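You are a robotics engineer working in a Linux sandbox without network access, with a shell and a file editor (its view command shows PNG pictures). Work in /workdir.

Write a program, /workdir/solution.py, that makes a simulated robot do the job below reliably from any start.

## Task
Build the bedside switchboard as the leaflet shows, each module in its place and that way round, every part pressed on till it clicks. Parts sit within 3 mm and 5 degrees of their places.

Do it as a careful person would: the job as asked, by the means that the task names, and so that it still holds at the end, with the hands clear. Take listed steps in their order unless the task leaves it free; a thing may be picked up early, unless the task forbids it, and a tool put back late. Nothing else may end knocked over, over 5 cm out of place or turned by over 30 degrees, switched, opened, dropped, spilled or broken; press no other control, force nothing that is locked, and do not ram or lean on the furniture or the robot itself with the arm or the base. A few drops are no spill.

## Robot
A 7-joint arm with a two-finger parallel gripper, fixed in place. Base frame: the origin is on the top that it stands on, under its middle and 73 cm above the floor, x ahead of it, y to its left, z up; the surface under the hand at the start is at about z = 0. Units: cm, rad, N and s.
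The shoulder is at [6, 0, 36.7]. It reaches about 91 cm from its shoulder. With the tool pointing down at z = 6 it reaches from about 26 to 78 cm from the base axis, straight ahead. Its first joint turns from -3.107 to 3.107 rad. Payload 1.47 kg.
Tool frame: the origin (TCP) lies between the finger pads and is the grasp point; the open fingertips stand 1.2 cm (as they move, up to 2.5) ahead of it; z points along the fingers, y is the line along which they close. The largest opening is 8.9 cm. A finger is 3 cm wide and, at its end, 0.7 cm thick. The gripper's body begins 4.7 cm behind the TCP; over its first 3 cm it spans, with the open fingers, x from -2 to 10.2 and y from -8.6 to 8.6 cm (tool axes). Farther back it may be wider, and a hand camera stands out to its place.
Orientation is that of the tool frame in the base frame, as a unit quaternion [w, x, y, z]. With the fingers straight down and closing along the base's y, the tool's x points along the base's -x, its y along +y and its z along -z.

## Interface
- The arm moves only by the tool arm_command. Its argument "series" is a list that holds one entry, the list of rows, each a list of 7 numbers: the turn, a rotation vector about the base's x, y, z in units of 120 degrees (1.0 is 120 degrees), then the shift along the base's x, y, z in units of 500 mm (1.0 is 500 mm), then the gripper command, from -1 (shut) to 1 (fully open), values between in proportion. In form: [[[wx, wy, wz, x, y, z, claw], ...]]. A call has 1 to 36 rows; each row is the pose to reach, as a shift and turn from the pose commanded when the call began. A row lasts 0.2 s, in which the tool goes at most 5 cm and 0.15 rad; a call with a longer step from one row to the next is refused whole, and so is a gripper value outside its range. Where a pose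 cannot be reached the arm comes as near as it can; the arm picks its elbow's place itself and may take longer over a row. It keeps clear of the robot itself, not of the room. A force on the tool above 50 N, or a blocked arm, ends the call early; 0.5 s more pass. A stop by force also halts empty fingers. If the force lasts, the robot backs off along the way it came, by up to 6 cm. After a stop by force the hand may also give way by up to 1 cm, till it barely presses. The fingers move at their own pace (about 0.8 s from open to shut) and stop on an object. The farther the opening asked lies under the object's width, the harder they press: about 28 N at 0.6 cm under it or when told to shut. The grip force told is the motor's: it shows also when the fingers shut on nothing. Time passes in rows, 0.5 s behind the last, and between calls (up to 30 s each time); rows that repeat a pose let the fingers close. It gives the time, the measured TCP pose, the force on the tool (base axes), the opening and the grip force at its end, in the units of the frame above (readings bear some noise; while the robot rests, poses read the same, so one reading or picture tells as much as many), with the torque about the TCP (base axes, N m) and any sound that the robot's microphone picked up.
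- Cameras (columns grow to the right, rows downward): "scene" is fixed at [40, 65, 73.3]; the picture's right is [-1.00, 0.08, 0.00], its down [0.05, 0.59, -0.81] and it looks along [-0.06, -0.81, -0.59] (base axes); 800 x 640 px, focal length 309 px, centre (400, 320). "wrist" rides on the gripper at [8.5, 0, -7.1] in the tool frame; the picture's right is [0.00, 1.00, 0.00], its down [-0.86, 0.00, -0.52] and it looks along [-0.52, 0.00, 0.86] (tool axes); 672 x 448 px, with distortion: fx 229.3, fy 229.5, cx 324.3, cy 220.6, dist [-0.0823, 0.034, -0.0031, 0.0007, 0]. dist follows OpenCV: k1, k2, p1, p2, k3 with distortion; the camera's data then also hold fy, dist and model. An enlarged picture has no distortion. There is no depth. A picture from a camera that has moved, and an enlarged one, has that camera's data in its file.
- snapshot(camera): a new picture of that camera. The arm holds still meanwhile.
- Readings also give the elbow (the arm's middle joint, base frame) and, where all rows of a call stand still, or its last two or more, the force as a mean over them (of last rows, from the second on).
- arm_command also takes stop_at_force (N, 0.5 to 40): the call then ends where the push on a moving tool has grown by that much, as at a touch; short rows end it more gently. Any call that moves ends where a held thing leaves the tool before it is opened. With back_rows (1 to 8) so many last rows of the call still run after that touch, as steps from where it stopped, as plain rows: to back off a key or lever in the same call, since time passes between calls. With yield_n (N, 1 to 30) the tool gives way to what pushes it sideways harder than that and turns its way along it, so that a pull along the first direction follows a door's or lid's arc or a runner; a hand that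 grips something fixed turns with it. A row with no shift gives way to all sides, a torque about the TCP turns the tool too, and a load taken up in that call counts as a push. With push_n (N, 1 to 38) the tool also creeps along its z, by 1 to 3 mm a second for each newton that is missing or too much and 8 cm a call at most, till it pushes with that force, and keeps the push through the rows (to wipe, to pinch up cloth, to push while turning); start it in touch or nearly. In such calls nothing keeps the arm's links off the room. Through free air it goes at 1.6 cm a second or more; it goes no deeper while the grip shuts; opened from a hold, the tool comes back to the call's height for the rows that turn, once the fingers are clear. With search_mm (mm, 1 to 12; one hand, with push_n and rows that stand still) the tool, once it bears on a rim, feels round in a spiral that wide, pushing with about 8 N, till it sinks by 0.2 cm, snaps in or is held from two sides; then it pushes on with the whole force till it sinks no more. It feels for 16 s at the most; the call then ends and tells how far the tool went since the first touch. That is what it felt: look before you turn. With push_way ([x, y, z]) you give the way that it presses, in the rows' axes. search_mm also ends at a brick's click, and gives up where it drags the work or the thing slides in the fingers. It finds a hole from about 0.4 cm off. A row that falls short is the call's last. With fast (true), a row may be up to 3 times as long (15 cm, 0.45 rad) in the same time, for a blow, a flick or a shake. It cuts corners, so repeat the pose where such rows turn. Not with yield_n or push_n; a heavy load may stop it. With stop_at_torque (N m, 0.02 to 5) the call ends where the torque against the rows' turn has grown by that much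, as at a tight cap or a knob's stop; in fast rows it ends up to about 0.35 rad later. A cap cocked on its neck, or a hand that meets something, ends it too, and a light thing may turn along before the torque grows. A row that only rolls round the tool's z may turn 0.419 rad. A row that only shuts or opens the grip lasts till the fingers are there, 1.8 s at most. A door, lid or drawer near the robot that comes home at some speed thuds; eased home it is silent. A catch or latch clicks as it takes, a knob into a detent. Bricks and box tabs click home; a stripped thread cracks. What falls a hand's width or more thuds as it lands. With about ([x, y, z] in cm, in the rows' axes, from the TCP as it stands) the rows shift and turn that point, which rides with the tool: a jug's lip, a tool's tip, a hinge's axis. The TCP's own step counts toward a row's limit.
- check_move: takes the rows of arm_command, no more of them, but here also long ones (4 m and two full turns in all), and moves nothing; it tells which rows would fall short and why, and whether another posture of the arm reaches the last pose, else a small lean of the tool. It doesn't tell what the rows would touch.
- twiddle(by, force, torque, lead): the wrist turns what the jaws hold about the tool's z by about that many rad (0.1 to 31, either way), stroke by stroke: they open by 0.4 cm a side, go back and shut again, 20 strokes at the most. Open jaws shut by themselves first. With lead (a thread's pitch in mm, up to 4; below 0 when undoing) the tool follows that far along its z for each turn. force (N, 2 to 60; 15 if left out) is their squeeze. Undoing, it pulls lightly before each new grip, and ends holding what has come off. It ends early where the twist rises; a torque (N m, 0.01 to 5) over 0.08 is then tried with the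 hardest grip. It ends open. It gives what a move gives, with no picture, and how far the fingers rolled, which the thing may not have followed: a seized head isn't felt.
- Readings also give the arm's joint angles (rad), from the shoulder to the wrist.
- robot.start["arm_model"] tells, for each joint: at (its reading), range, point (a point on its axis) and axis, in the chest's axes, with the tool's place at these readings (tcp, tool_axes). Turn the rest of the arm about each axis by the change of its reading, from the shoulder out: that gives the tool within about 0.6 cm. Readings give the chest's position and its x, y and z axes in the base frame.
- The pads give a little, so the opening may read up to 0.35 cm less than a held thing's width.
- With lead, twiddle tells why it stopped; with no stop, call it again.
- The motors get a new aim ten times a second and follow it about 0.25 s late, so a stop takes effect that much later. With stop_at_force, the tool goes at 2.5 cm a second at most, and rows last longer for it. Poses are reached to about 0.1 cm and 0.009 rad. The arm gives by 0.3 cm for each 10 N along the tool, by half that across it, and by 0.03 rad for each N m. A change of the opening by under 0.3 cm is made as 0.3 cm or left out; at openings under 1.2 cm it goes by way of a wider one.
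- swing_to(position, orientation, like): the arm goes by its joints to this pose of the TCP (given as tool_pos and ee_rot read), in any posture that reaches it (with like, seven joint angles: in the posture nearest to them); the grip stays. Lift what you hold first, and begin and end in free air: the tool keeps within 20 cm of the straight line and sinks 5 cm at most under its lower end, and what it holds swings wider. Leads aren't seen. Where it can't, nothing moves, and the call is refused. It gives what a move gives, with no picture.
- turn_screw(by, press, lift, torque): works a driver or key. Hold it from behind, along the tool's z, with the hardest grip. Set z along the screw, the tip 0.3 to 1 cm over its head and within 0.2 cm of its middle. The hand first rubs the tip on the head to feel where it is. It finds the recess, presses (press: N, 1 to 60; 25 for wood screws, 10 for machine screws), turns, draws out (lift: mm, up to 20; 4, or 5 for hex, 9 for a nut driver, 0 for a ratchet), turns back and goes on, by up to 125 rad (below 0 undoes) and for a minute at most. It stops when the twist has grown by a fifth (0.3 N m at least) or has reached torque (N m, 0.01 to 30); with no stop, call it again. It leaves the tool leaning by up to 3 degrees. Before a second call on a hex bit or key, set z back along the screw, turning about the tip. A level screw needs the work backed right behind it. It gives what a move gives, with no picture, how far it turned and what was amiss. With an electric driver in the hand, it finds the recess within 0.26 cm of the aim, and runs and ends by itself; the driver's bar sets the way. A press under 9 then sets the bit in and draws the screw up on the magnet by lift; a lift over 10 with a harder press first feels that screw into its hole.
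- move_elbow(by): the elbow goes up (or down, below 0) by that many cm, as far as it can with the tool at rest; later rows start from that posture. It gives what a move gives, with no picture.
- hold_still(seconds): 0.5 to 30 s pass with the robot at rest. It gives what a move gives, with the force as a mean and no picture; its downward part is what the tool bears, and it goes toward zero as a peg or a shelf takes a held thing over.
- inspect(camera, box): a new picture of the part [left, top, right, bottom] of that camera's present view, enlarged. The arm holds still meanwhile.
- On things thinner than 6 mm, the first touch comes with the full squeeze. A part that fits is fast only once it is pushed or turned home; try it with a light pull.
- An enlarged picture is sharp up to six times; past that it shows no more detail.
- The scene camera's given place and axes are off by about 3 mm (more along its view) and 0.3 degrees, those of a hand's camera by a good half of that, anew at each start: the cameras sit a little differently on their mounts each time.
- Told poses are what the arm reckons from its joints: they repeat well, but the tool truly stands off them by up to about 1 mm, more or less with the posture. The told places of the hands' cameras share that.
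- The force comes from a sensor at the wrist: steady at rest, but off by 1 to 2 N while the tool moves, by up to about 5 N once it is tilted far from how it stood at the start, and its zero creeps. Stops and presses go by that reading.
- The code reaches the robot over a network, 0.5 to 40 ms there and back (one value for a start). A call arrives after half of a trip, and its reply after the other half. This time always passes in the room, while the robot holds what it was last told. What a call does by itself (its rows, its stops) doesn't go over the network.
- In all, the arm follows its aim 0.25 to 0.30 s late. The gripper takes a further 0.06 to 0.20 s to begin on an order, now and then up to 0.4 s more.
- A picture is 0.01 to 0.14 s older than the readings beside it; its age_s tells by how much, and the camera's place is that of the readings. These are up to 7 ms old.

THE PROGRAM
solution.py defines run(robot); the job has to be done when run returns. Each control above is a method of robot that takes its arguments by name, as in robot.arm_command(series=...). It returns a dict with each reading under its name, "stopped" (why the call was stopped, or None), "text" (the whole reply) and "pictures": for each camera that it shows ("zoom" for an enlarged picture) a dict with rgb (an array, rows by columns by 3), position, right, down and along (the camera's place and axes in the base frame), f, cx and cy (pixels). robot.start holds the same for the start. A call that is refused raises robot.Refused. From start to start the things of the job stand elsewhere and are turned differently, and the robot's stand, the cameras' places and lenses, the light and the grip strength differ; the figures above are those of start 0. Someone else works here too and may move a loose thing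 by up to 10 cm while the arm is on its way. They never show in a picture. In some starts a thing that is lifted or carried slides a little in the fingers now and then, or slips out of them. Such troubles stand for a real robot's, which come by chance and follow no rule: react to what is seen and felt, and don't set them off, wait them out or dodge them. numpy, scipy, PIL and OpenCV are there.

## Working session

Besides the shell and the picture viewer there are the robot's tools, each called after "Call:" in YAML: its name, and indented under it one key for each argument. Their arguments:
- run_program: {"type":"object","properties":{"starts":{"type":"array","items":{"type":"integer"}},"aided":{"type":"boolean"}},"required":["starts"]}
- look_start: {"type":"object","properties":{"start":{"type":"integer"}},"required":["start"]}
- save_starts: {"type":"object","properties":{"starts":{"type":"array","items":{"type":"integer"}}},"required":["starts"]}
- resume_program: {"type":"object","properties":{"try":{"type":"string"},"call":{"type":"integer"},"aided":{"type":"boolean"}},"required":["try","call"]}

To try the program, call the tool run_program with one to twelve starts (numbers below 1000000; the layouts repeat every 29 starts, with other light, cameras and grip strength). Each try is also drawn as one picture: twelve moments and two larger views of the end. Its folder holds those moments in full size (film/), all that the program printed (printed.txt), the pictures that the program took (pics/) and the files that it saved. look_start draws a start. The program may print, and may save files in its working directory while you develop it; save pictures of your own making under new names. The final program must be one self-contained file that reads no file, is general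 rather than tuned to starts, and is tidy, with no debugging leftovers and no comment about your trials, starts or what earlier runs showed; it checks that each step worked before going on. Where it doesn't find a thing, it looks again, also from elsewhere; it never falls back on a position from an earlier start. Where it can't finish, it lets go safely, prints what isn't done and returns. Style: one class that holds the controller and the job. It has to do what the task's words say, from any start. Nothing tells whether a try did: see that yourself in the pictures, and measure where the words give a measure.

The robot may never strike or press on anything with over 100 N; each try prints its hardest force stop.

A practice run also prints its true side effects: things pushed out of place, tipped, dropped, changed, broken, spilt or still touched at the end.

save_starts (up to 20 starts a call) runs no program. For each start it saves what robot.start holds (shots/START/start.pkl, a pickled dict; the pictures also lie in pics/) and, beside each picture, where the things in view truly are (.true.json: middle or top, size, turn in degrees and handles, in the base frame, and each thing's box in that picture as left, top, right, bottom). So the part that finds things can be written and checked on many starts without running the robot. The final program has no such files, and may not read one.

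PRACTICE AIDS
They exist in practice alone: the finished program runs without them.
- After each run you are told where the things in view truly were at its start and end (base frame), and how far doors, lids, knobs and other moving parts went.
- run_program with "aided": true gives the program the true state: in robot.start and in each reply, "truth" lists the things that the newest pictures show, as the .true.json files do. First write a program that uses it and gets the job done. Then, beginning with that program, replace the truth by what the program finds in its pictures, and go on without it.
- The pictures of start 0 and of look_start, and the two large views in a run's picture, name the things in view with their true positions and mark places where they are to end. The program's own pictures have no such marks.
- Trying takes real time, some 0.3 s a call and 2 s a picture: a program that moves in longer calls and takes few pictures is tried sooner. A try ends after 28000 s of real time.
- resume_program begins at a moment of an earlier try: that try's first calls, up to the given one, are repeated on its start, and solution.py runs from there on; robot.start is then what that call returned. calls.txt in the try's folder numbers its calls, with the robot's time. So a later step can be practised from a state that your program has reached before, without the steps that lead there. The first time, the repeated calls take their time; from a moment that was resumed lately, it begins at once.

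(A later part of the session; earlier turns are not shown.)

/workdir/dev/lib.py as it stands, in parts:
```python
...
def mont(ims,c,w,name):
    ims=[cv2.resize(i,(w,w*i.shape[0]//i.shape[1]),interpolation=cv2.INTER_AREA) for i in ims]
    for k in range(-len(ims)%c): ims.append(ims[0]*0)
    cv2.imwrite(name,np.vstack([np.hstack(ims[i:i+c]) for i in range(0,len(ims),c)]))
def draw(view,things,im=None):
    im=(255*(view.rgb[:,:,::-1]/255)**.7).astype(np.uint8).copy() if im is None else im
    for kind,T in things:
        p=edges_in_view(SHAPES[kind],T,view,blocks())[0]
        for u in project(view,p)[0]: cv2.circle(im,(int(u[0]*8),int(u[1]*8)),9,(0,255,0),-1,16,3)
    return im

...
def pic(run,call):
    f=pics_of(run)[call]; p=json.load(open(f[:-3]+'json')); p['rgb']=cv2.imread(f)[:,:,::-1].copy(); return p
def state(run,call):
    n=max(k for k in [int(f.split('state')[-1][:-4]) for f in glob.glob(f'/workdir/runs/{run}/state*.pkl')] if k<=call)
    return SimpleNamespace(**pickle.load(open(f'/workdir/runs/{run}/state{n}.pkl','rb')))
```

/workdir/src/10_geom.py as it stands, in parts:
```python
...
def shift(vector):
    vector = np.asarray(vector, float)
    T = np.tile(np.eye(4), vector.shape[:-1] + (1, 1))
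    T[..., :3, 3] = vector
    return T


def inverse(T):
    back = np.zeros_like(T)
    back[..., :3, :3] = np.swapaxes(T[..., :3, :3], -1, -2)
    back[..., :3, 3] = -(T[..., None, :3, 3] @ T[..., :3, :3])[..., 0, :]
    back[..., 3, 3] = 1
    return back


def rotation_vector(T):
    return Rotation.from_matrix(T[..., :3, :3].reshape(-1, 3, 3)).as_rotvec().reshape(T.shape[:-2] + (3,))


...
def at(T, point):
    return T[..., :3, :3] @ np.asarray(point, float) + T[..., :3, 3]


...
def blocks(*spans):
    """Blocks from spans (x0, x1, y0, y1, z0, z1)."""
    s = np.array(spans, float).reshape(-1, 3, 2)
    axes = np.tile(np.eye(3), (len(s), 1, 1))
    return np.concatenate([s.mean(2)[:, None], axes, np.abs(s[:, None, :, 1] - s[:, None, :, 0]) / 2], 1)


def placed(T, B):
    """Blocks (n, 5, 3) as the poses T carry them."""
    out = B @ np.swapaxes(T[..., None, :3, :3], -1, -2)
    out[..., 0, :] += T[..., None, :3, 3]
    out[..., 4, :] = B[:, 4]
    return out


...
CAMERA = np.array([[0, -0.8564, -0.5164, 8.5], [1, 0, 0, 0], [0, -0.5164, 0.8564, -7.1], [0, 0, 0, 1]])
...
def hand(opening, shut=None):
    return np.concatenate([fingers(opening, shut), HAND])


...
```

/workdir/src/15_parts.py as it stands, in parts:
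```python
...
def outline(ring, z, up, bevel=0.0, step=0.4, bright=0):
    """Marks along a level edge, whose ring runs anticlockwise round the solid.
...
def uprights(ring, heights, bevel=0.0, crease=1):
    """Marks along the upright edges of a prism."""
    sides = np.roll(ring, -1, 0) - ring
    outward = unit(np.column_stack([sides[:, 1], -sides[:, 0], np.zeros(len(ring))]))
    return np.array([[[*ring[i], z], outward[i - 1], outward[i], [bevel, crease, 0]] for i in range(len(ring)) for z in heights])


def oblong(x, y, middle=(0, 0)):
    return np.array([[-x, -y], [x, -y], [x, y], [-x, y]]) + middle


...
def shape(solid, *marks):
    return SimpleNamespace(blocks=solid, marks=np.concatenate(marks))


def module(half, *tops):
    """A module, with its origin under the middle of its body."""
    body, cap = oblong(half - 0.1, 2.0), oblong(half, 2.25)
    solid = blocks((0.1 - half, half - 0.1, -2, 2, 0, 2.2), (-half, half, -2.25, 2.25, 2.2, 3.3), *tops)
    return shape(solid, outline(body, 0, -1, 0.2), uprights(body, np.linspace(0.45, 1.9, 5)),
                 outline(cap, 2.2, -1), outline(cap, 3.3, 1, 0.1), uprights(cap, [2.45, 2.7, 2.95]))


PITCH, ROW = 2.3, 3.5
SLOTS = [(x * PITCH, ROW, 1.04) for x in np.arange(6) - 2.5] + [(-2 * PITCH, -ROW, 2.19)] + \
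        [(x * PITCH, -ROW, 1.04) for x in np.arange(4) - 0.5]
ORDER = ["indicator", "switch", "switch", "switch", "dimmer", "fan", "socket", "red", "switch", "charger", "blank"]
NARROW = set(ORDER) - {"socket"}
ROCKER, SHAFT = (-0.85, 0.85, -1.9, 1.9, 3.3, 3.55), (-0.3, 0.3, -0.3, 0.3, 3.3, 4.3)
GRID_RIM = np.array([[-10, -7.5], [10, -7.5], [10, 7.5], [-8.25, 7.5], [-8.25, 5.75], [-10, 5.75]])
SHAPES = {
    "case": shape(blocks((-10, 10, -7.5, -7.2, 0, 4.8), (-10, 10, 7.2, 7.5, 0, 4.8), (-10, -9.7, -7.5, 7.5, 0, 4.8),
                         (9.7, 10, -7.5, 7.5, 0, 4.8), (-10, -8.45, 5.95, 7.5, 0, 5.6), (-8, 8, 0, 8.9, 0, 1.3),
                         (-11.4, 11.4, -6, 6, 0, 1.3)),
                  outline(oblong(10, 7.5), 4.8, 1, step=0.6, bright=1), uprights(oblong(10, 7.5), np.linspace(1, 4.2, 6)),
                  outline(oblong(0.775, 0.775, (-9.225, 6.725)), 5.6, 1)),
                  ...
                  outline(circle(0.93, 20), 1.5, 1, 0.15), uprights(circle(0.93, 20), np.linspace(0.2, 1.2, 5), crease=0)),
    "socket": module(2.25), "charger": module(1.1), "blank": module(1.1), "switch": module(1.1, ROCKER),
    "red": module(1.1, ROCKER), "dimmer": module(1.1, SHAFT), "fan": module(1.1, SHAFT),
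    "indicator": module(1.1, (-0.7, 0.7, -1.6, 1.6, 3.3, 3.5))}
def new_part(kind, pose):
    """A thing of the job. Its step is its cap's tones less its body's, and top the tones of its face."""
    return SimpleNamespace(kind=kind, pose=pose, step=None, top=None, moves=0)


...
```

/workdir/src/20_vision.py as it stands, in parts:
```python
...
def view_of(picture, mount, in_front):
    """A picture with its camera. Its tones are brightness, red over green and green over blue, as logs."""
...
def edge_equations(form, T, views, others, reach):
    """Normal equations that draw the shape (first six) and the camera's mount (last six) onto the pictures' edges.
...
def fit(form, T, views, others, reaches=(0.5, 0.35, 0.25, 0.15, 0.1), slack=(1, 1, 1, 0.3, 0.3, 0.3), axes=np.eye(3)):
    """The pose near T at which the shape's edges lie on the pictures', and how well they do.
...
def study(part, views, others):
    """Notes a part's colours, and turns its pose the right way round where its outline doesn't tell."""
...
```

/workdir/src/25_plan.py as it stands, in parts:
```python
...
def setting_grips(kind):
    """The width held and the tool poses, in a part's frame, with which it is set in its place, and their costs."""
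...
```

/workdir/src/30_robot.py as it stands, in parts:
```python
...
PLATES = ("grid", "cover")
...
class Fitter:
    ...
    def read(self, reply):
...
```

Call:
resume_program:
  try: "015_start8"
  call: 64

```text
start 8: the program ran to its end; ended at 143 s after 27 calls; force stops 0; side effects: sb grid is still touched; picture: runs/016_start8/film.png
truly, at the start (base frame, cm): grid frame middle [18.4, 31.4, 2.4], turned 135.0 degrees; indicator module middle [22.8, 42.8, 2.8], turned 77.0 degrees; white switch module middle [27.0, 46.8, 1.9], turned 45.0 degrees; white switch module middle [58.7, 7.1, 3.5], turned -45.0 degrees; white switch module middle [80.5, -15.6, 1.1], turned -63.0 degrees; white switch module middle [44.8, 19.6, 2.8], turned -107.0 degrees; dimmer module middle [37.2, 28.7, 2.8], turned 70.0 degrees; fan regulator module middle [53.1, 10.8, 2.8], turned -87.0 degrees; three-pin module middle [62.6, -1.3, 3.4], turned -134.0 degrees; red switch module middle [72.2, -11.3, 2.8], turned 101.0 degrees; charger module middle [33.2, 32.5, 3.4], turned -45.0 degrees; blank module middle [41.7, 24.0, 3.4], turned -45.0 degrees; cover plate middle [58.0, -14.8, 2.5], turned -45.0 degrees; small knob middle [24.9, 7.1, 2.5], turned -37.0 degrees; small knob middle [33.4, -4.4, 2.5], turned 99.0 degrees; surface case middle [40.7, 6.0, 4.5], turned -45.0 degrees
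truly, at the end (base frame, cm): grid frame middle [40.7, 6.1, 6.6], turned -45.0 degrees; indicator module middle [22.8, 42.8, 2.8], turned 77.0 degrees; white switch module middle [27.0, 46.8, 1.9], turned 45.0 degrees; white switch module middle [58.7, 7.1, 3.5], turned -45.0 degrees; white switch module middle [80.5, -15.6, 1.1], turned -63.0 degrees; white switch module middle [44.8, 19.6, 2.8], turned -107.0 degrees; dimmer module middle [37.3, 28.7, 2.8], turned 70.0 degrees; fan regulator module middle [53.1, 10.8, 2.8], turned -87.0 degrees; three-pin module middle [62.6, -1.3, 3.4], turned -134.0 degrees; red switch module middle [72.2, -11.3, 2.8], turned 101.0 degrees; charger module middle [33.2, 32.5, 3.4], turned -45.0 degrees; blank module middle [41.7, 24.0, 3.4], turned -45.0 degrees; cover plate middle [58.0, -14.8, 2.5], turned -45.0 degrees; small knob middle [24.9, 7.1, 2.5], turned -37.0 degrees; small knob middle [33.4, -4.4, 2.5], turned 99.0 degrees; surface case middle [40.7, 6.1, 4.5], turned -45.0 degrees
y1 15 104.8 [ 0.02  0.   -0.02] [ 0.27 -0.24 -0.11] F [0.7, 0.2, 12.6] T [0.0, 0.01, -0.03] False 
y1 25 106.4 [-0.01 -0.04 -0.13] [ 0.23 -0.34 -0.11] F [-0.8, -0.1, 21.8] T [0.03, 0.06, -0.03] True 
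y1 36 108.0 [-0.01 -0.05 -0.14] [ 0.54 -0.47 -0.11] F [-1.1, -0.9, 34.6] T [-0.11, 0.03, 0.05] False 
y1 long 110.9 [-0.01 -0.05 -0.14] [ 0.54 -0.47 -0.11] F [-1.1, 0.5, 36.5] T [-0.06, 0.08, 0.02] False 
y3 15 114.1 [-0.17 -0.05 -0.12] [-0.25  0.6   0.36] F [1.8, 0.9, 13.5] T [-0.06, -0.19, -0.02] False 
y3 25 115.7 [-0.17 -0.04 -0.12] [-0.29  0.49  0.36] F [-2.5, 0.0, 24.8] T [-0.07, -0.1, -0.02] False 
y3 36 117.3 [-0.17 -0.05 -0.13] [-0.17  0.19  0.36] F [-3.3, -0.1, 35.5] T [-0.04, 0.0, -0.02] False 
y3 long 120.2 [-0.16 -0.04 -0.13] [-0.17  0.19  0.36] F [-1.7, -1.4, 34.7] T [-0.04, 0.02, 0.01] False 
plain 15 123.4 [-0.17 -0.04 -0.12] [-0.02  0.25 -0.  ] F [1.4, 0.7, 13.5] T [-0.09, -0.19, 0.06] False 
plain 25 125.0 [-0.17 -0.04 -0.12] [-0.08  0.4  -0.  ] F [-2.9, 0.2, 24.7] T [-0.14, -0.1, 0.06] False 
plain 36 126.6 [-0.15 -0.04 -0.13] [-0.08  0.4  -0.  ] F [-6.9, -0.5, 35.6] T [-0.17, 0.0, 0.05] False 
plain long 129.6 [-0.14 -0.03 -0.13] [-0.08  0.4  -0.  ] F [-7.0, -0.4, 35.6] T [-0.18, -0.02, 0.07] False 
comp 131.1 [-0.14 -0.03 -0.13] [-0.12  0.3  -0.  ] F [-6.5, -2.1, 37.6] T [-0.16, 0.03, 0.1] False 
comp 132.7 [-0.14 -0.03 -0.13] [ 0.04  0.11 -0.  ] F [-4.1, -1.5, 35.9] T [-0.14, 0.02, 0.08] False 
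comp 134.3 [-0.14 -0.03 -0.13] [ 0.04  0.11 -0.  ] F [-4.1, -1.6, 36.0] T [-0.13, 0.02, 0.08] False 
way 0.15 137.8 [-0.14 -0.02 -0.13] [-0.17  0.19 -0.11] F [-3.8, -2.0, 31.9] T [-0.06, 0.1, 0.06] False 
way 0.3 141.1 [-0.19 -0.04 -0.13] [0.   0.   0.36] F [-4.8, -3.6, 33.0] T [-0.1, 0.11, 0.05] False
```

```bash
cd /workdir; cat dev/t_id.py; cat dev/t_small.py; cd dev; python3 - <<'EOF'
from lib import *
for n in (0,4,8,10):
    s=state(f'015_start{n}',45)
    print(n,s.white)
    for p in sorted(s.loose,key=lambda p:p.kind):
        if p.kind in NARROW: print('  ',p.kind,p.step,None if p.top is None else p.top-s.white,round(p.match,2))
EOF
```

```text
from lib import *
R=pickle.load(open('small.pkl','rb'))
for n,F in R.items():
    V,truth,site,white,known=setup(n); o=[]
    for f in F:
        f.step=f.top=None
        others=np.concatenate([known]+[solid_of(g) for g in F if g is not f])
        study(f,V['survey'],grown(others,-.1))
    N=[f for f in F if f.kind=='blank']; identify(N,[k for k in ORDER if k!='socket'],white)
    for f in F:
        if f.kind!=f.truth['kind']: o.append('!! %s is %s top %s'%(f.kind,f.truth['kind'],f.top))
        if f.kind=='knob': o.append('knob %.0f/%d'%(np.degrees(np.arccos(f.pose[2,2])),f.truth['tilt'])+(' y%.0f/%.0f'%(np.degrees(np.arctan2(f.pose[1,2],f.pose[0,2])),f.truth['yaw']) if 45<f.truth['tilt']<135 else ''))
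        if f.kind=='socket': o.append('sock %.0f'%np.degrees(wrapped(heading(f.pose)-np.radians(f.truth['yaw']))))
    M,parts=pickle.load(open('big.pkl','rb'))[n]; g=parts[1]; t=[x for x in truth if x['kind']=='grid'][0]
    for k in range(2):
        g.pose=g.pose@spin(Z,np.pi); study(g,V['survey'],blocks()); o.append('grid %.0f'%np.degrees(wrapped(heading(g.pose)-np.radians(t['yaw']))))
    print(n,' | '.join(o))
    R[n]=(site,parts,F)
pickle.dump(R,open('world.pkl','wb'))
from lib import *
import lib
lib.DEBUG=len(sys.argv)==2
res={}
for n in [int(a) for a in sys.argv[1:]] or sorted(SETS):
    V,truth,site,white,known=setup(n); t0=time.time()
    F=find_small(V['survey'],white,site,(-52,52,-25,27),known,['blank']*10+['socket','knob','knob'])
    print(n,len(F),round(time.time()-t0,1)); T=[t for t in truth if t['kind'] not in('case','grid','cover')]; o=[]
    for f in F:
        c=at(f.pose,middle_of(f.kind)); d=[np.linalg.norm(c-t['centre']) for t in T]; t=T[np.argmin(d)]; tilt=np.degrees(np.arccos(np.clip(f.pose[2,2],-1,1))); f.truth=t if min(d)<1 else None; t['got']=t.get('got') or min(d)<1
        bad=min(d)>.65 or (abs(tilt-t['tilt'])>5 and f.kind!='knob') or (f.kind!='blank')!=(t['kind'] in('knob','socket'))
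        o.append('%s%s %.2f'%('!!' if bad else '',t['kind'][:3],f.match)+(' %s d%.1f t%.0f/%d %s'%(f.kind,min(d),tilt,t['tilt'],at(inverse(site),c)) if bad else ''))
        f.views=None
    print('   ',' | '.join(o)); m=[(t['kind'],at(inverse(site),t['centre']),t['tilt']) for t in T if not t.get('got')]
    if m: print('    MISSED',m)
    res[n]=F
if len(sys.argv)==1: pickle.dump(res,open('small.pkl','wb'))
0 [ 5.25 -0.02 -0.  ]
   blank [1.04 0.05 0.16] [-0.17  0.06  0.18] 0.87
   charger [-0.27  0.02  0.03] [-1.35  0.17  0.25] 0.88
   dimmer [ 0.63  0.01 -0.01] [-1.45  0.11  0.13] 0.85
   fan [ 0.33 -0.29 -0.36] None 0.78
   indicator [1.09 0.02 0.04] [-1.41  0.59  0.65] 0.84
   red [0.16 1.18 0.14] None 0.78
   switch [1.19 0.02 0.03] [-0.43  0.02  0.03] 0.82
   switch [1.1  0.02 0.04] [-0.57  0.06  0.06] 0.84
   switch [1.11 0.02 0.05] [-0.66  0.11  0.15] 0.84
   switch [1.14 0.02 0.05] [-0.71  0.11  0.16] 0.81
4 [5.19 0.   0.07]
   blank [0.92 0.07 0.2 ] [-1.26  0.16  0.36] 0.71
   charger [-0.43  0.01  0.03] [-1.67  0.16  0.29] 0.71
   dimmer [ 0.58  0.   -0.01] [-1.44  0.09  0.12] 0.7
   fan [ 0.36 -0.34 -0.38] [-1.15 -0.25 -0.34] 0.66
   indicator [1.18 0.01 0.03] [-1.23  0.71  1.03] 0.75
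   red [0.14 1.01 0.1 ] [-1.57  0.83  0.35] 0.78
   switch [1.06 0.02 0.05] [-1.03  0.09  0.14] 0.55
   switch [1.09 0.01 0.03] [-0.71  0.08  0.12] 0.67
   switch [0.69 0.   0.02] None 0.68
   switch [0.15 0.   0.06] None 0.51
8 [ 5.26 -0.03  0.02]
   blank [1.03 0.01 0.11] [-0.11  0.05  0.17] 0.85
   charger [0.03 0.02 0.03] [-1.01 -0.   -0.01] 0.86
   dimmer [ 0.65 -0.01 -0.02] [-0.92  0.06  0.04] 0.82
   fan [ 0.37 -0.25 -0.37] [-1.47 -0.09 -0.15] 0.8
   indicator [1.07 0.02 0.04] [-1.17  0.68  0.92] 0.81
   red [0.15 1.09 0.13] [-1.37  0.73  0.32] 0.81
   switch [1.13 0.02 0.04] [-0.97  0.06  0.09] 0.81
   switch [1.05 0.02 0.04] None 0.77
   switch [0.88 0.02 0.03] None 0.78
   switch [ 1.04 -0.04 -0.05] [-0.03 -0.   -0.  ] 0.8
10 [ 5.23 -0.05  0.  ]
   blank [0.91 0.08 0.23] [-1.04  0.16  0.3 ] 0.77
   charger [-0.4   0.01  0.03] None 0.77
   dimmer [ 0.63  0.01 -0.01] [-1.49  0.08  0.08] 0.78
   fan [ 0.37 -0.39 -0.39] [-1.33  0.   -0.08] 0.76
   indicator [1.05 0.03 0.05] None 0.83
   red [0.17 1.02 0.12] None 0.62
   switch [1.18 0.03 0.04] [-0.58  0.05  0.06] 0.77
   switch [0.95 0.01 0.03] [-0.83  0.1   0.12] 0.73
   switch [ 0.87 -0.01  0.  ] [-1.05  0.13  0.22] 0.74
   switch [1.1  0.01 0.03] [-0.97  0.09  0.13] 0.77
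```

```bash
cd /workdir/dev; cat > t_hold.py <<'EOF'
from lib import *
def holds(run):
    L=open(f'/workdir/runs/{run}/log.txt').read().split('\n')
    for a,b in zip(L,L[1:]):
        if b.startswith('   hold'):
            call=int(a.split()[0]); kind=b.split()[1]; s=state(run,call); p=pic(run,call)
            v=view_of(p,s.mount,blocks()); pose=v.told@inverse(CAMERA); w,G,_=setting_grips(kind); v.in_front=placed(pose,hand(w)[:-2]); v.rgb=p['rgb']
            Ts=pose@inverse(G); place=s.seat@shift(s.steps[0][1]); T=Ts[np.argmin(np.linalg.norm(rotation_vector(Ts@inverse(place)),axis=1)+.01*np.linalg.norm((Ts-place)[:,:2,3],axis=1))]
            yield call,kind,v,pose,T,s
if __name__=='__main__':
  rows=[]
  for n in (0,4,8,10):
    for call,kind,v,pose,T,s in holds(f'015_start{n}'):
        if kind in NARROW:
            T,m=fit(SHAPES[kind],T,[v],blocks(),(0.3,0.2,0.15,0.1),(0.1,0.05,0.2,0.001,0.001,0.002),pose[:3,:3])
            p=new_part(kind,T); study(p,[v],blocks()); rows.append(f'{kind} {n} {call} {p.step} {None if p.top is None else p.top-s.white} {m:.2f}')
  print('\n'.join(sorted(rows)))
EOF
python3 t_hold.py
```

```text
blank 10 495 [0.98 0.12 0.22] [-1.14  0.06  0.2 ] 0.79
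blank 8 385 [0.91 0.08 0.22] [-0.78  0.06  0.2 ] 0.80
charger 10 440 [-0.19  0.21  0.02] [-1.86  0.01  0.04] 0.86
charger 8 364 [0.2  0.03 0.02] [-1.72  0.    0.03] 0.85
dimmer 10 247 [ 0.65  0.01 -0.  ] [-1.43 -0.01  0.01] 0.81
dimmer 8 231 [0.59 0.02 0.01] [-1.14 -0.    0.  ] 0.81
fan 10 276 [ 0.38 -0.2  -0.3 ] [-1.45 -0.32 -0.36] 0.85
fan 8 277 [ 0.48 -0.17 -0.27] [-1.24 -0.27 -0.32] 0.81
indicator 0 118 [0.9  0.03 0.06] [-1.41  0.65  0.72] 0.78
indicator 10 103 [1.13 0.01 0.05] [-1.39  0.57  0.54] 0.74
indicator 4 100 [0.93 0.02 0.04] [-1.63  0.68  0.81] 0.70
indicator 8 93 [1.14 0.02 0.03] [-1.27  0.55  0.48] 0.79
red 10 332 [0.13 0.94 0.06] [-1.91  0.93  0.09] 0.84
red 8 320 [0.36 0.64 0.  ] [-1.73  0.79  0.1 ] 0.84
switch 0 158 [ 1.1  -0.03  0.02] [-0.82  0.01  0.03] 0.73
switch 0 215 [0.96 0.02 0.06] [-0.88  0.01  0.02] 0.72
switch 0 243 [0.98 0.02 0.05] [-0.79 -0.    0.02] 0.49
switch 10 152 [0.95 0.04 0.06] [-1.04  0.01  0.03] 0.78
switch 10 180 [0.98 0.03 0.07] [-0.98  0.    0.03] 0.79
switch 10 208 [0.94 0.04 0.06] [-0.82  0.01  0.03] 0.77
switch 10 360 [0.99 0.04 0.05] [-0.98  0.01  0.03] 0.79
switch 4 129 [0.93 0.02 0.05] [-0.84  0.01  0.02] 0.71
switch 8 109 [ 1.11 -0.01  0.04] [-0.8   0.01  0.05] 0.68
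switch 8 172 [1.09 0.03 0.04] [-0.76  0.01  0.04] 0.73
switch 8 201 [0.94 0.02 0.05] [-0.92  0.02  0.05] 0.77
switch 8 348 [0.95 0.02 0.04] [-0.92  0.01  0.05] 0.79
```

```bash
cd /workdir/dev; python3 - <<'EOF'
from lib import *
for c in (135,164,173):
    s=state('015_start4',c); print(c,[k for k,_ in s.steps])
    for p in s.loose:
        if p.kind in NARROW: print('  ',p.kind,at(inverse(s.site),p.pose[:3,3]),p.pose[2,2].round(2),p.step,None if p.top is None else p.top-s.white,p.moves)
EOF
sed -n '/== step 3 switch call 173/,$p' ../runs/015_start4/log.txt | grep "stock\|missing"
```

```text
135 ['switch', 'switch', 'dimmer', 'fan', 'socket', 'red', 'switch', 'charger', 'blank', 'cover', 'knob', 'knob']
   fan [-20.11  14.54   2.7 ] 0.04 [ 0.36 -0.34 -0.38] [-1.15 -0.25 -0.34] 0
   charger [-28.11  16.24   2.7 ] 0.04 [-0.43  0.01  0.03] [-1.67  0.16  0.29] 0
   red [33.64 10.85  2.7 ] 0.04 [0.14 1.01 0.1 ] [-1.57  0.83  0.35] 0
   switch [13.27 11.37  2.7 ] 0.04 [1.09 0.01 0.03] [-0.71  0.08  0.12] 0
   blank [-11.92   2.53   2.7 ] 0.04 [0.92 0.07 0.2 ] [-1.26  0.16  0.36] 0
   dimmer [ 8.94 11.81  2.7 ] 0.04 [ 0.58  0.   -0.01] [-1.44  0.09  0.12] 0
   switch [43.9   1.37  3.3 ] -1.0 [0.69 0.   0.02] None 0
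   switch [ 28.85 -11.62   5.  ] -1.0 [0.15 0.   0.06] None 0
164 ['switch', 'switch', 'dimmer', 'fan', 'socket', 'red', 'switch', 'charger', 'blank', 'cover', 'knob', 'knob']
   fan [-20.11  14.54   2.7 ] 0.04 [ 0.36 -0.34 -0.38] [-1.15 -0.25 -0.34] 0
   charger [-28.11  16.24   2.7 ] 0.04 [-0.43  0.01  0.03] [-1.67  0.16  0.29] 0
   red [33.64 10.85  2.7 ] 0.04 [0.14 1.01 0.1 ] [-1.57  0.83  0.35] 0
   blank [-11.92   2.53   2.7 ] 0.04 [0.92 0.07 0.2 ] [-1.26  0.16  0.36] 0
   dimmer [ 8.94 11.81  2.7 ] 0.04 [ 0.58  0.   -0.01] [-1.44  0.09  0.12] 0
   switch [ 28.85 -11.62   5.  ] -1.0 [0.15 0.   0.06] None 0
   switch [-25.94  -7.94   2.7 ] 0.04 [1.09 0.01 0.03] [-0.71  0.08  0.12] 1
   switch [-19.94 -29.98   1.  ] 0.04 [0.69 0.   0.02] None 1
173 ['switch', 'switch', 'dimmer', 'fan', 'socket', 'red', 'switch', 'charger', 'blank', 'cover', 'knob', 'knob']
   fan [-20.11  14.54   2.7 ] 0.04 [ 0.36 -0.34 -0.38] [-1.15 -0.25 -0.34] 0
   charger [-28.11  16.24   2.7 ] 0.04 [-0.43  0.01  0.03] [-1.67  0.16  0.29] 0
   red [33.64 10.85  2.7 ] 0.04 [0.14 1.01 0.1 ] [-1.57  0.83  0.35] 0
   blank [-11.92   2.53   2.7 ] 0.04 [0.92 0.07 0.2 ] [-1.26  0.16  0.36] 0
   dimmer [ 8.94 11.81  2.7 ] 0.04 [ 0.58  0.   -0.01] [-1.44  0.09  0.12] 0
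   switch [ 28.87 -11.62   5.25] -1.0 [0.15 0.   0.06] None 0
   switch [-25.94  -7.94   2.7 ] 0.04 [1.09 0.01 0.03] [-0.71  0.08  0.12] 1
   switch [-19.94 -29.98   1.  ] 0.04 [0.69 0.   0.02] None 1
   stock cover [26.99 -2.42  2.39] up 1.00 m 0.80
   stock fan [-20.13  12.9    2.77] up 0.04 m 0.66
   stock charger [-26.47  16.34   2.77] up 0.04 m 0.71
   stock red [34.97  9.88  2.77] up 0.04 m 0.78
   stock blank [-13.41   3.24   2.77] up 0.04 m 0.71
   stock switch [ 7.39 12.37  2.77] up 0.04 m 0.70
   stock socket [21.46 13.6   3.35] up 1.00 m 0.75
   stock knob [ -0.21 -12.57   2.45] up 1.00 m 0.73
   stock knob [-14.23 -12.32   2.45] up 1.00 m 0.71
   stock switch [-26.37  -6.35   2.77] up 0.04 m 0.87
   stock switch [-19.52 -31.58   1.07] up 0.04 m 0.68
   stock dimmer [ 28.1  -11.6    3.35] up -1.00 m 0.51
   missing []
```

```bash
cd /workdir/dev; rm -f /tmp/*.jpg; python3 - <<'EOF'
from t_hold import *
ims=[]
for n,cs in ((0,(118,158,243)),(8,(231,424,109))):
    for call,kind,v,pose,T,s in holds(f'015_start{n}'):
        if call in cs:
            T,m=fit(SHAPES[kind],T,[v],blocks(),(0.15,0.1),(0.05,0.05,0.003,0.001,0.001,0.002),pose[:3,:3])
            ims.append(draw(v,[(kind,T)]))
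mont(ims,3,640,'/tmp/a.jpg')
EOF
```

```text
(no output)
```

View /tmp/a.jpg

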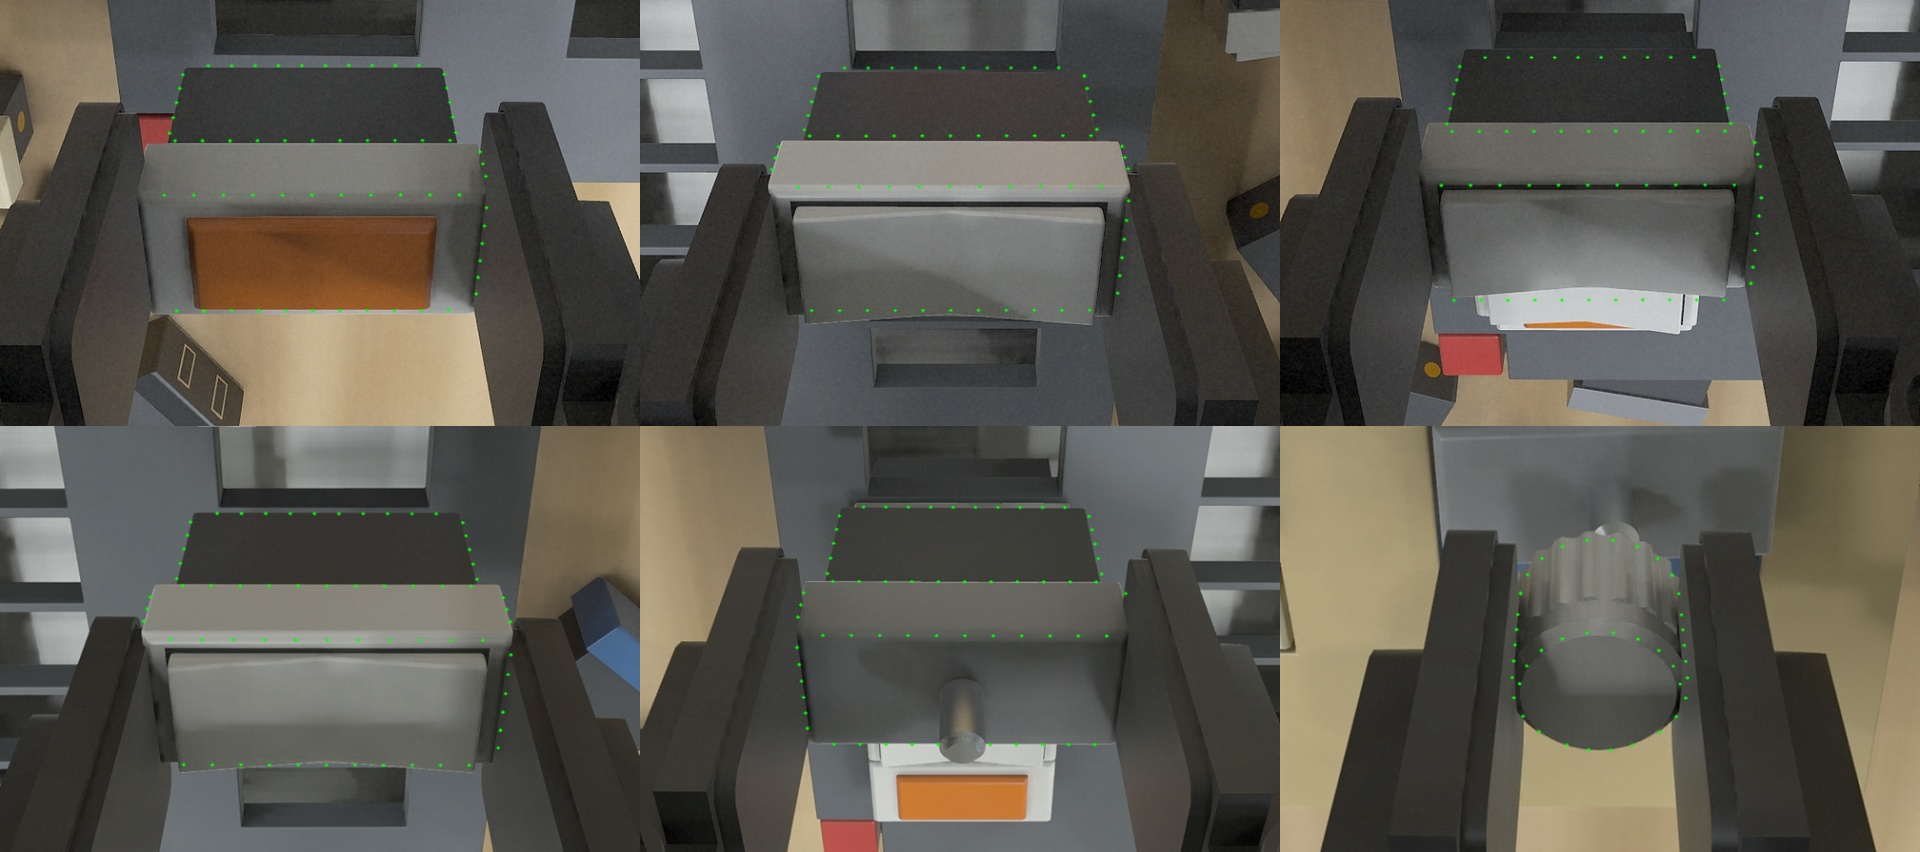

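```bash
cd /workdir/dev; cat > t_hold2.py <<'EOF'
from t_hold import *
import lib
D=[(n,)+h for n in (0,4,8,10) for h in holds(f'015_start{n}')]
def rock(hx,hy,z0,z1):
    m=outline(oblong(hx,hy),0,1); m[:,0,2]=z0+(z1-z0)*np.abs(m[:,0,1])/hy; return m
S=[d for d in D if d[2] in('switch','red') and d[1]!=243]
base=module(1.1,(-0.9,0.9,-1.9,1.9,3.3,3.6))
for hx in (.8,.85,.9):
  for z0,z1 in ((3.4,3.6),(3.45,3.6),(3.5,3.6),(3.45,3.65),(3.5,3.7)):
    f=SimpleNamespace(blocks=base.blocks[:2],marks=base.marks); r=SimpleNamespace(blocks=base.blocks[:1],marks=rock(hx,1.9,z0,z1)); o=[]
    for n,call,kind,v,pose,T,s in S[::2]:
        T1=fit(base,T,[v],blocks(),(0.15,0.1,0.1),(0.1,0.05,0.1,0.001,0.001,0.002),pose[:3,:3])[0]
        o.append(edge_equations(r,T1,[v],blocks(),.06)[2])
    print(hx,z0,z1,np.mean(o).round(2))
EOF
python3 t_hold2.py
```

```text
0.8 3.4 3.6 0.53
0.8 3.45 3.6 0.57
0.8 3.5 3.6 0.61
0.8 3.45 3.65 0.62
0.8 3.5 3.7 0.58
0.85 3.4 3.6 0.72
0.85 3.45 3.6 0.75
0.85 3.5 3.6 0.69
0.85 3.45 3.65 0.74
0.85 3.5 3.7 0.54
0.9 3.4 3.6 0.73
0.9 3.45 3.6 0.73
0.9 3.5 3.6 0.65
0.9 3.45 3.65 0.7
0.9 3.5 3.7 0.53
```

```bash
cd /workdir; python3 - <<'EOF'
p='/workdir/src/15_parts.py'; s=open(p).read()
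s=s.replace('''def module(half, *tops):
    """A module, with its origin under the middle of its body."""
    body, cap = oblong(half - 0.1, 2.0), oblong(half, 2.25)
    solid = blocks((0.1 - half, half - 0.1, -2, 2, 0, 2.2), (-half, half, -2.25, 2.25, 2.2, 3.3), *tops)
    return shape(solid, outline(body, 0, -1, 0.2), uprights(body, np.linspace(0.45, 1.9, 5)),
                 outline(cap, 2.2, -1), outline(cap, 3.3, 1, 0.1), uprights(cap, [2.45, 2.7, 2.95]))
''','''def module(half, *tops):
    """A module, with its origin under the middle of its body."""
    body, cap = oblong(half - 0.1, 2.0), oblong(half, 2.25)
    solid = blocks((0.1 - half, half - 0.1, -2, 2, 0, 2.2), (-half, half, -2.25, 2.25, 2.2, 3.3), *tops)
    return shape(solid, outline(body, 0, -1, 0.2), uprights(body, np.linspace(0.45, 1.9, 5)),
                 outline(cap, 2.2, -1), outline(cap, 3.3, 1, 0.1), uprights(cap, [2.45, 2.7, 2.95]))


def switch():
    """A module with a rocker, which rises towards both ends."""
    rocker = outline(oblong(0.87, 1.9), 3.46, 1)
    rocker[:, 0, 2] += 0.08 * np.abs(rocker[:, 0, 1])
    plain = module(1.1, (-0.85, 0.85, -1.88, 1.88, 3.3, 3.45), (-0.85, 0.85, 1, 1.88, 3.3, 3.55), (-0.85, 0.85, -1.88, -1, 3.3, 3.55))
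    return shape(plain.blocks, plain.marks, rocker)
''')
s=s.replace('''ROCKER, SHAFT = (-0.85, 0.85, -1.9, 1.9, 3.3, 3.55), (-0.3, 0.3, -0.3, 0.3, 3.3, 4.3)''','''SHAFT = (-0.3, 0.3, -0.3, 0.3, 3.3, 4.3)''')
s=s.replace('''"switch": module(1.1, ROCKER),
    "red": module(1.1, ROCKER), ''','''"switch": switch(),
    "red": switch(), ''')
open('/tmp/15_try.py','w').write(s)
EOF
cd dev; cat > t_hold3.py <<'EOF'
from t_hold import *
import lib
D=[(n,)+h for n in (0,4,8,10) for h in holds(f'015_start{n}')]
g=dict(lib.__dict__); exec(open('/tmp/15_try.py').read(),g)
for name,SH in (('old',SHAPES),('new',g['SHAPES'])):
  for pitch in (0.002,0.01,0.2):
    o=[]
    for n,call,kind,v,pose,T,s in D:
        if kind in PLATES: continue
        T1,m=fit(SH[kind],T,[v],blocks(),(0.45,0.3,0.2,0.15,0.1),(0.1,0.05,0.3,0.002,pitch,0.002),pose[:3,:3]); G=inverse(pose)
        d=(G@T1-G@T)[:3,3]; r=rotation_vector(G@T1@inverse(G@T))[1]; o.append([*d,r,m])
        if pitch==.01 and name=='new': print(n,call,kind,np.array(o[-1]))
    o=np.array(o); print(name,pitch,'mean',o.mean(0),'sd',o.std(0))
EOF
python3 t_hold3.py
```

```text
old 0.002 mean [-0.04  0.    0.04  0.    0.76] sd [0.05 0.03 0.09 0.   0.08]
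old 0.01 mean [-0.03  0.    0.04  0.    0.77] sd [0.05 0.03 0.09 0.   0.08]
old 0.2 mean [0.   0.   0.07 0.03 0.77] sd [0.07 0.03 0.12 0.06 0.08]
new 0.002 mean [-0.04  0.    0.05  0.    0.77] sd [0.05 0.03 0.09 0.   0.07]
0 118 indicator [-0.11 -0.03  0.06  0.    0.78]
0 158 switch [-0.1  -0.03 -0.01  0.    0.79]
0 215 switch [ 0.02 -0.04 -0.02  0.01  0.75]
0 243 switch [-0.01 -0.03  0.26  0.01  0.63]
4 100 indicator [-0.07  0.07  0.27 -0.    0.78]
4 129 switch [-0.12  0.08  0.07 -0.    0.72]
8 93 indicator [-0.07 -0.03  0.09  0.    0.75]
8 109 switch [-0.03 -0.03  0.08 -0.    0.73]
8 172 switch [-0.08 -0.03  0.05  0.    0.76]
8 201 switch [-0.08 -0.02 -0.01  0.    0.78]
8 231 dimmer [-0.06 -0.03  0.08  0.    0.77]
8 277 fan [-0.01 -0.02  0.02  0.01  0.81]
8 293 socket [-0.03 -0.02  0.02 -0.01  0.83]
8 320 red [-0.01 -0.03  0.11  0.    0.85]
8 348 switch [-0.04 -0.03  0.05  0.    0.79]
8 364 charger [-0.1  -0.03  0.06  0.01  0.87]
8 385 blank [-0.07 -0.04  0.06 -0.    0.8 ]
8 424 knob [0.05 0.   0.   0.   0.59]
8 430 knob [ 0.02 -0.02 -0.08 -0.    0.76]
8 436 knob [ 0.02 -0.01 -0.11 -0.    0.77]
10 103 indicator [ 0.01  0.03  0.14 -0.    0.77]
10 152 switch [-0.06  0.03  0.11 -0.    0.77]
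10 180 switch [-0.03  0.03  0.02 -0.    0.79]
10 208 switch [0.01 0.03 0.03 0.   0.7 ]
10 247 dimmer [-0.05  0.04  0.02  0.    0.79]
10 276 fan [-0.05  0.03  0.06  0.01  0.87]
10 292 socket [-0.11  0.04  0.05 -0.    0.79]
10 332 red [0.04 0.03 0.11 0.   0.81]
10 360 switch [-0.02  0.04  0.07 -0.    0.78]
10 440 charger [-0.1   0.04  0.03  0.01  0.91]
10 495 blank [0.01 0.04 0.02 0.   0.79]
10 553 knob [-0.04  0.02 -0.23 -0.    0.73]
10 568 knob [0.03 0.04 0.1  0.   0.55]
new 0.01 mean [-0.04  0.    0.05  0.    0.77] sd [0.05 0.03 0.09 0.   0.07]
new 0.2 mean [-0.01  0.    0.05  0.01  0.76] sd [0.07 0.03 0.12 0.05 0.08]
```

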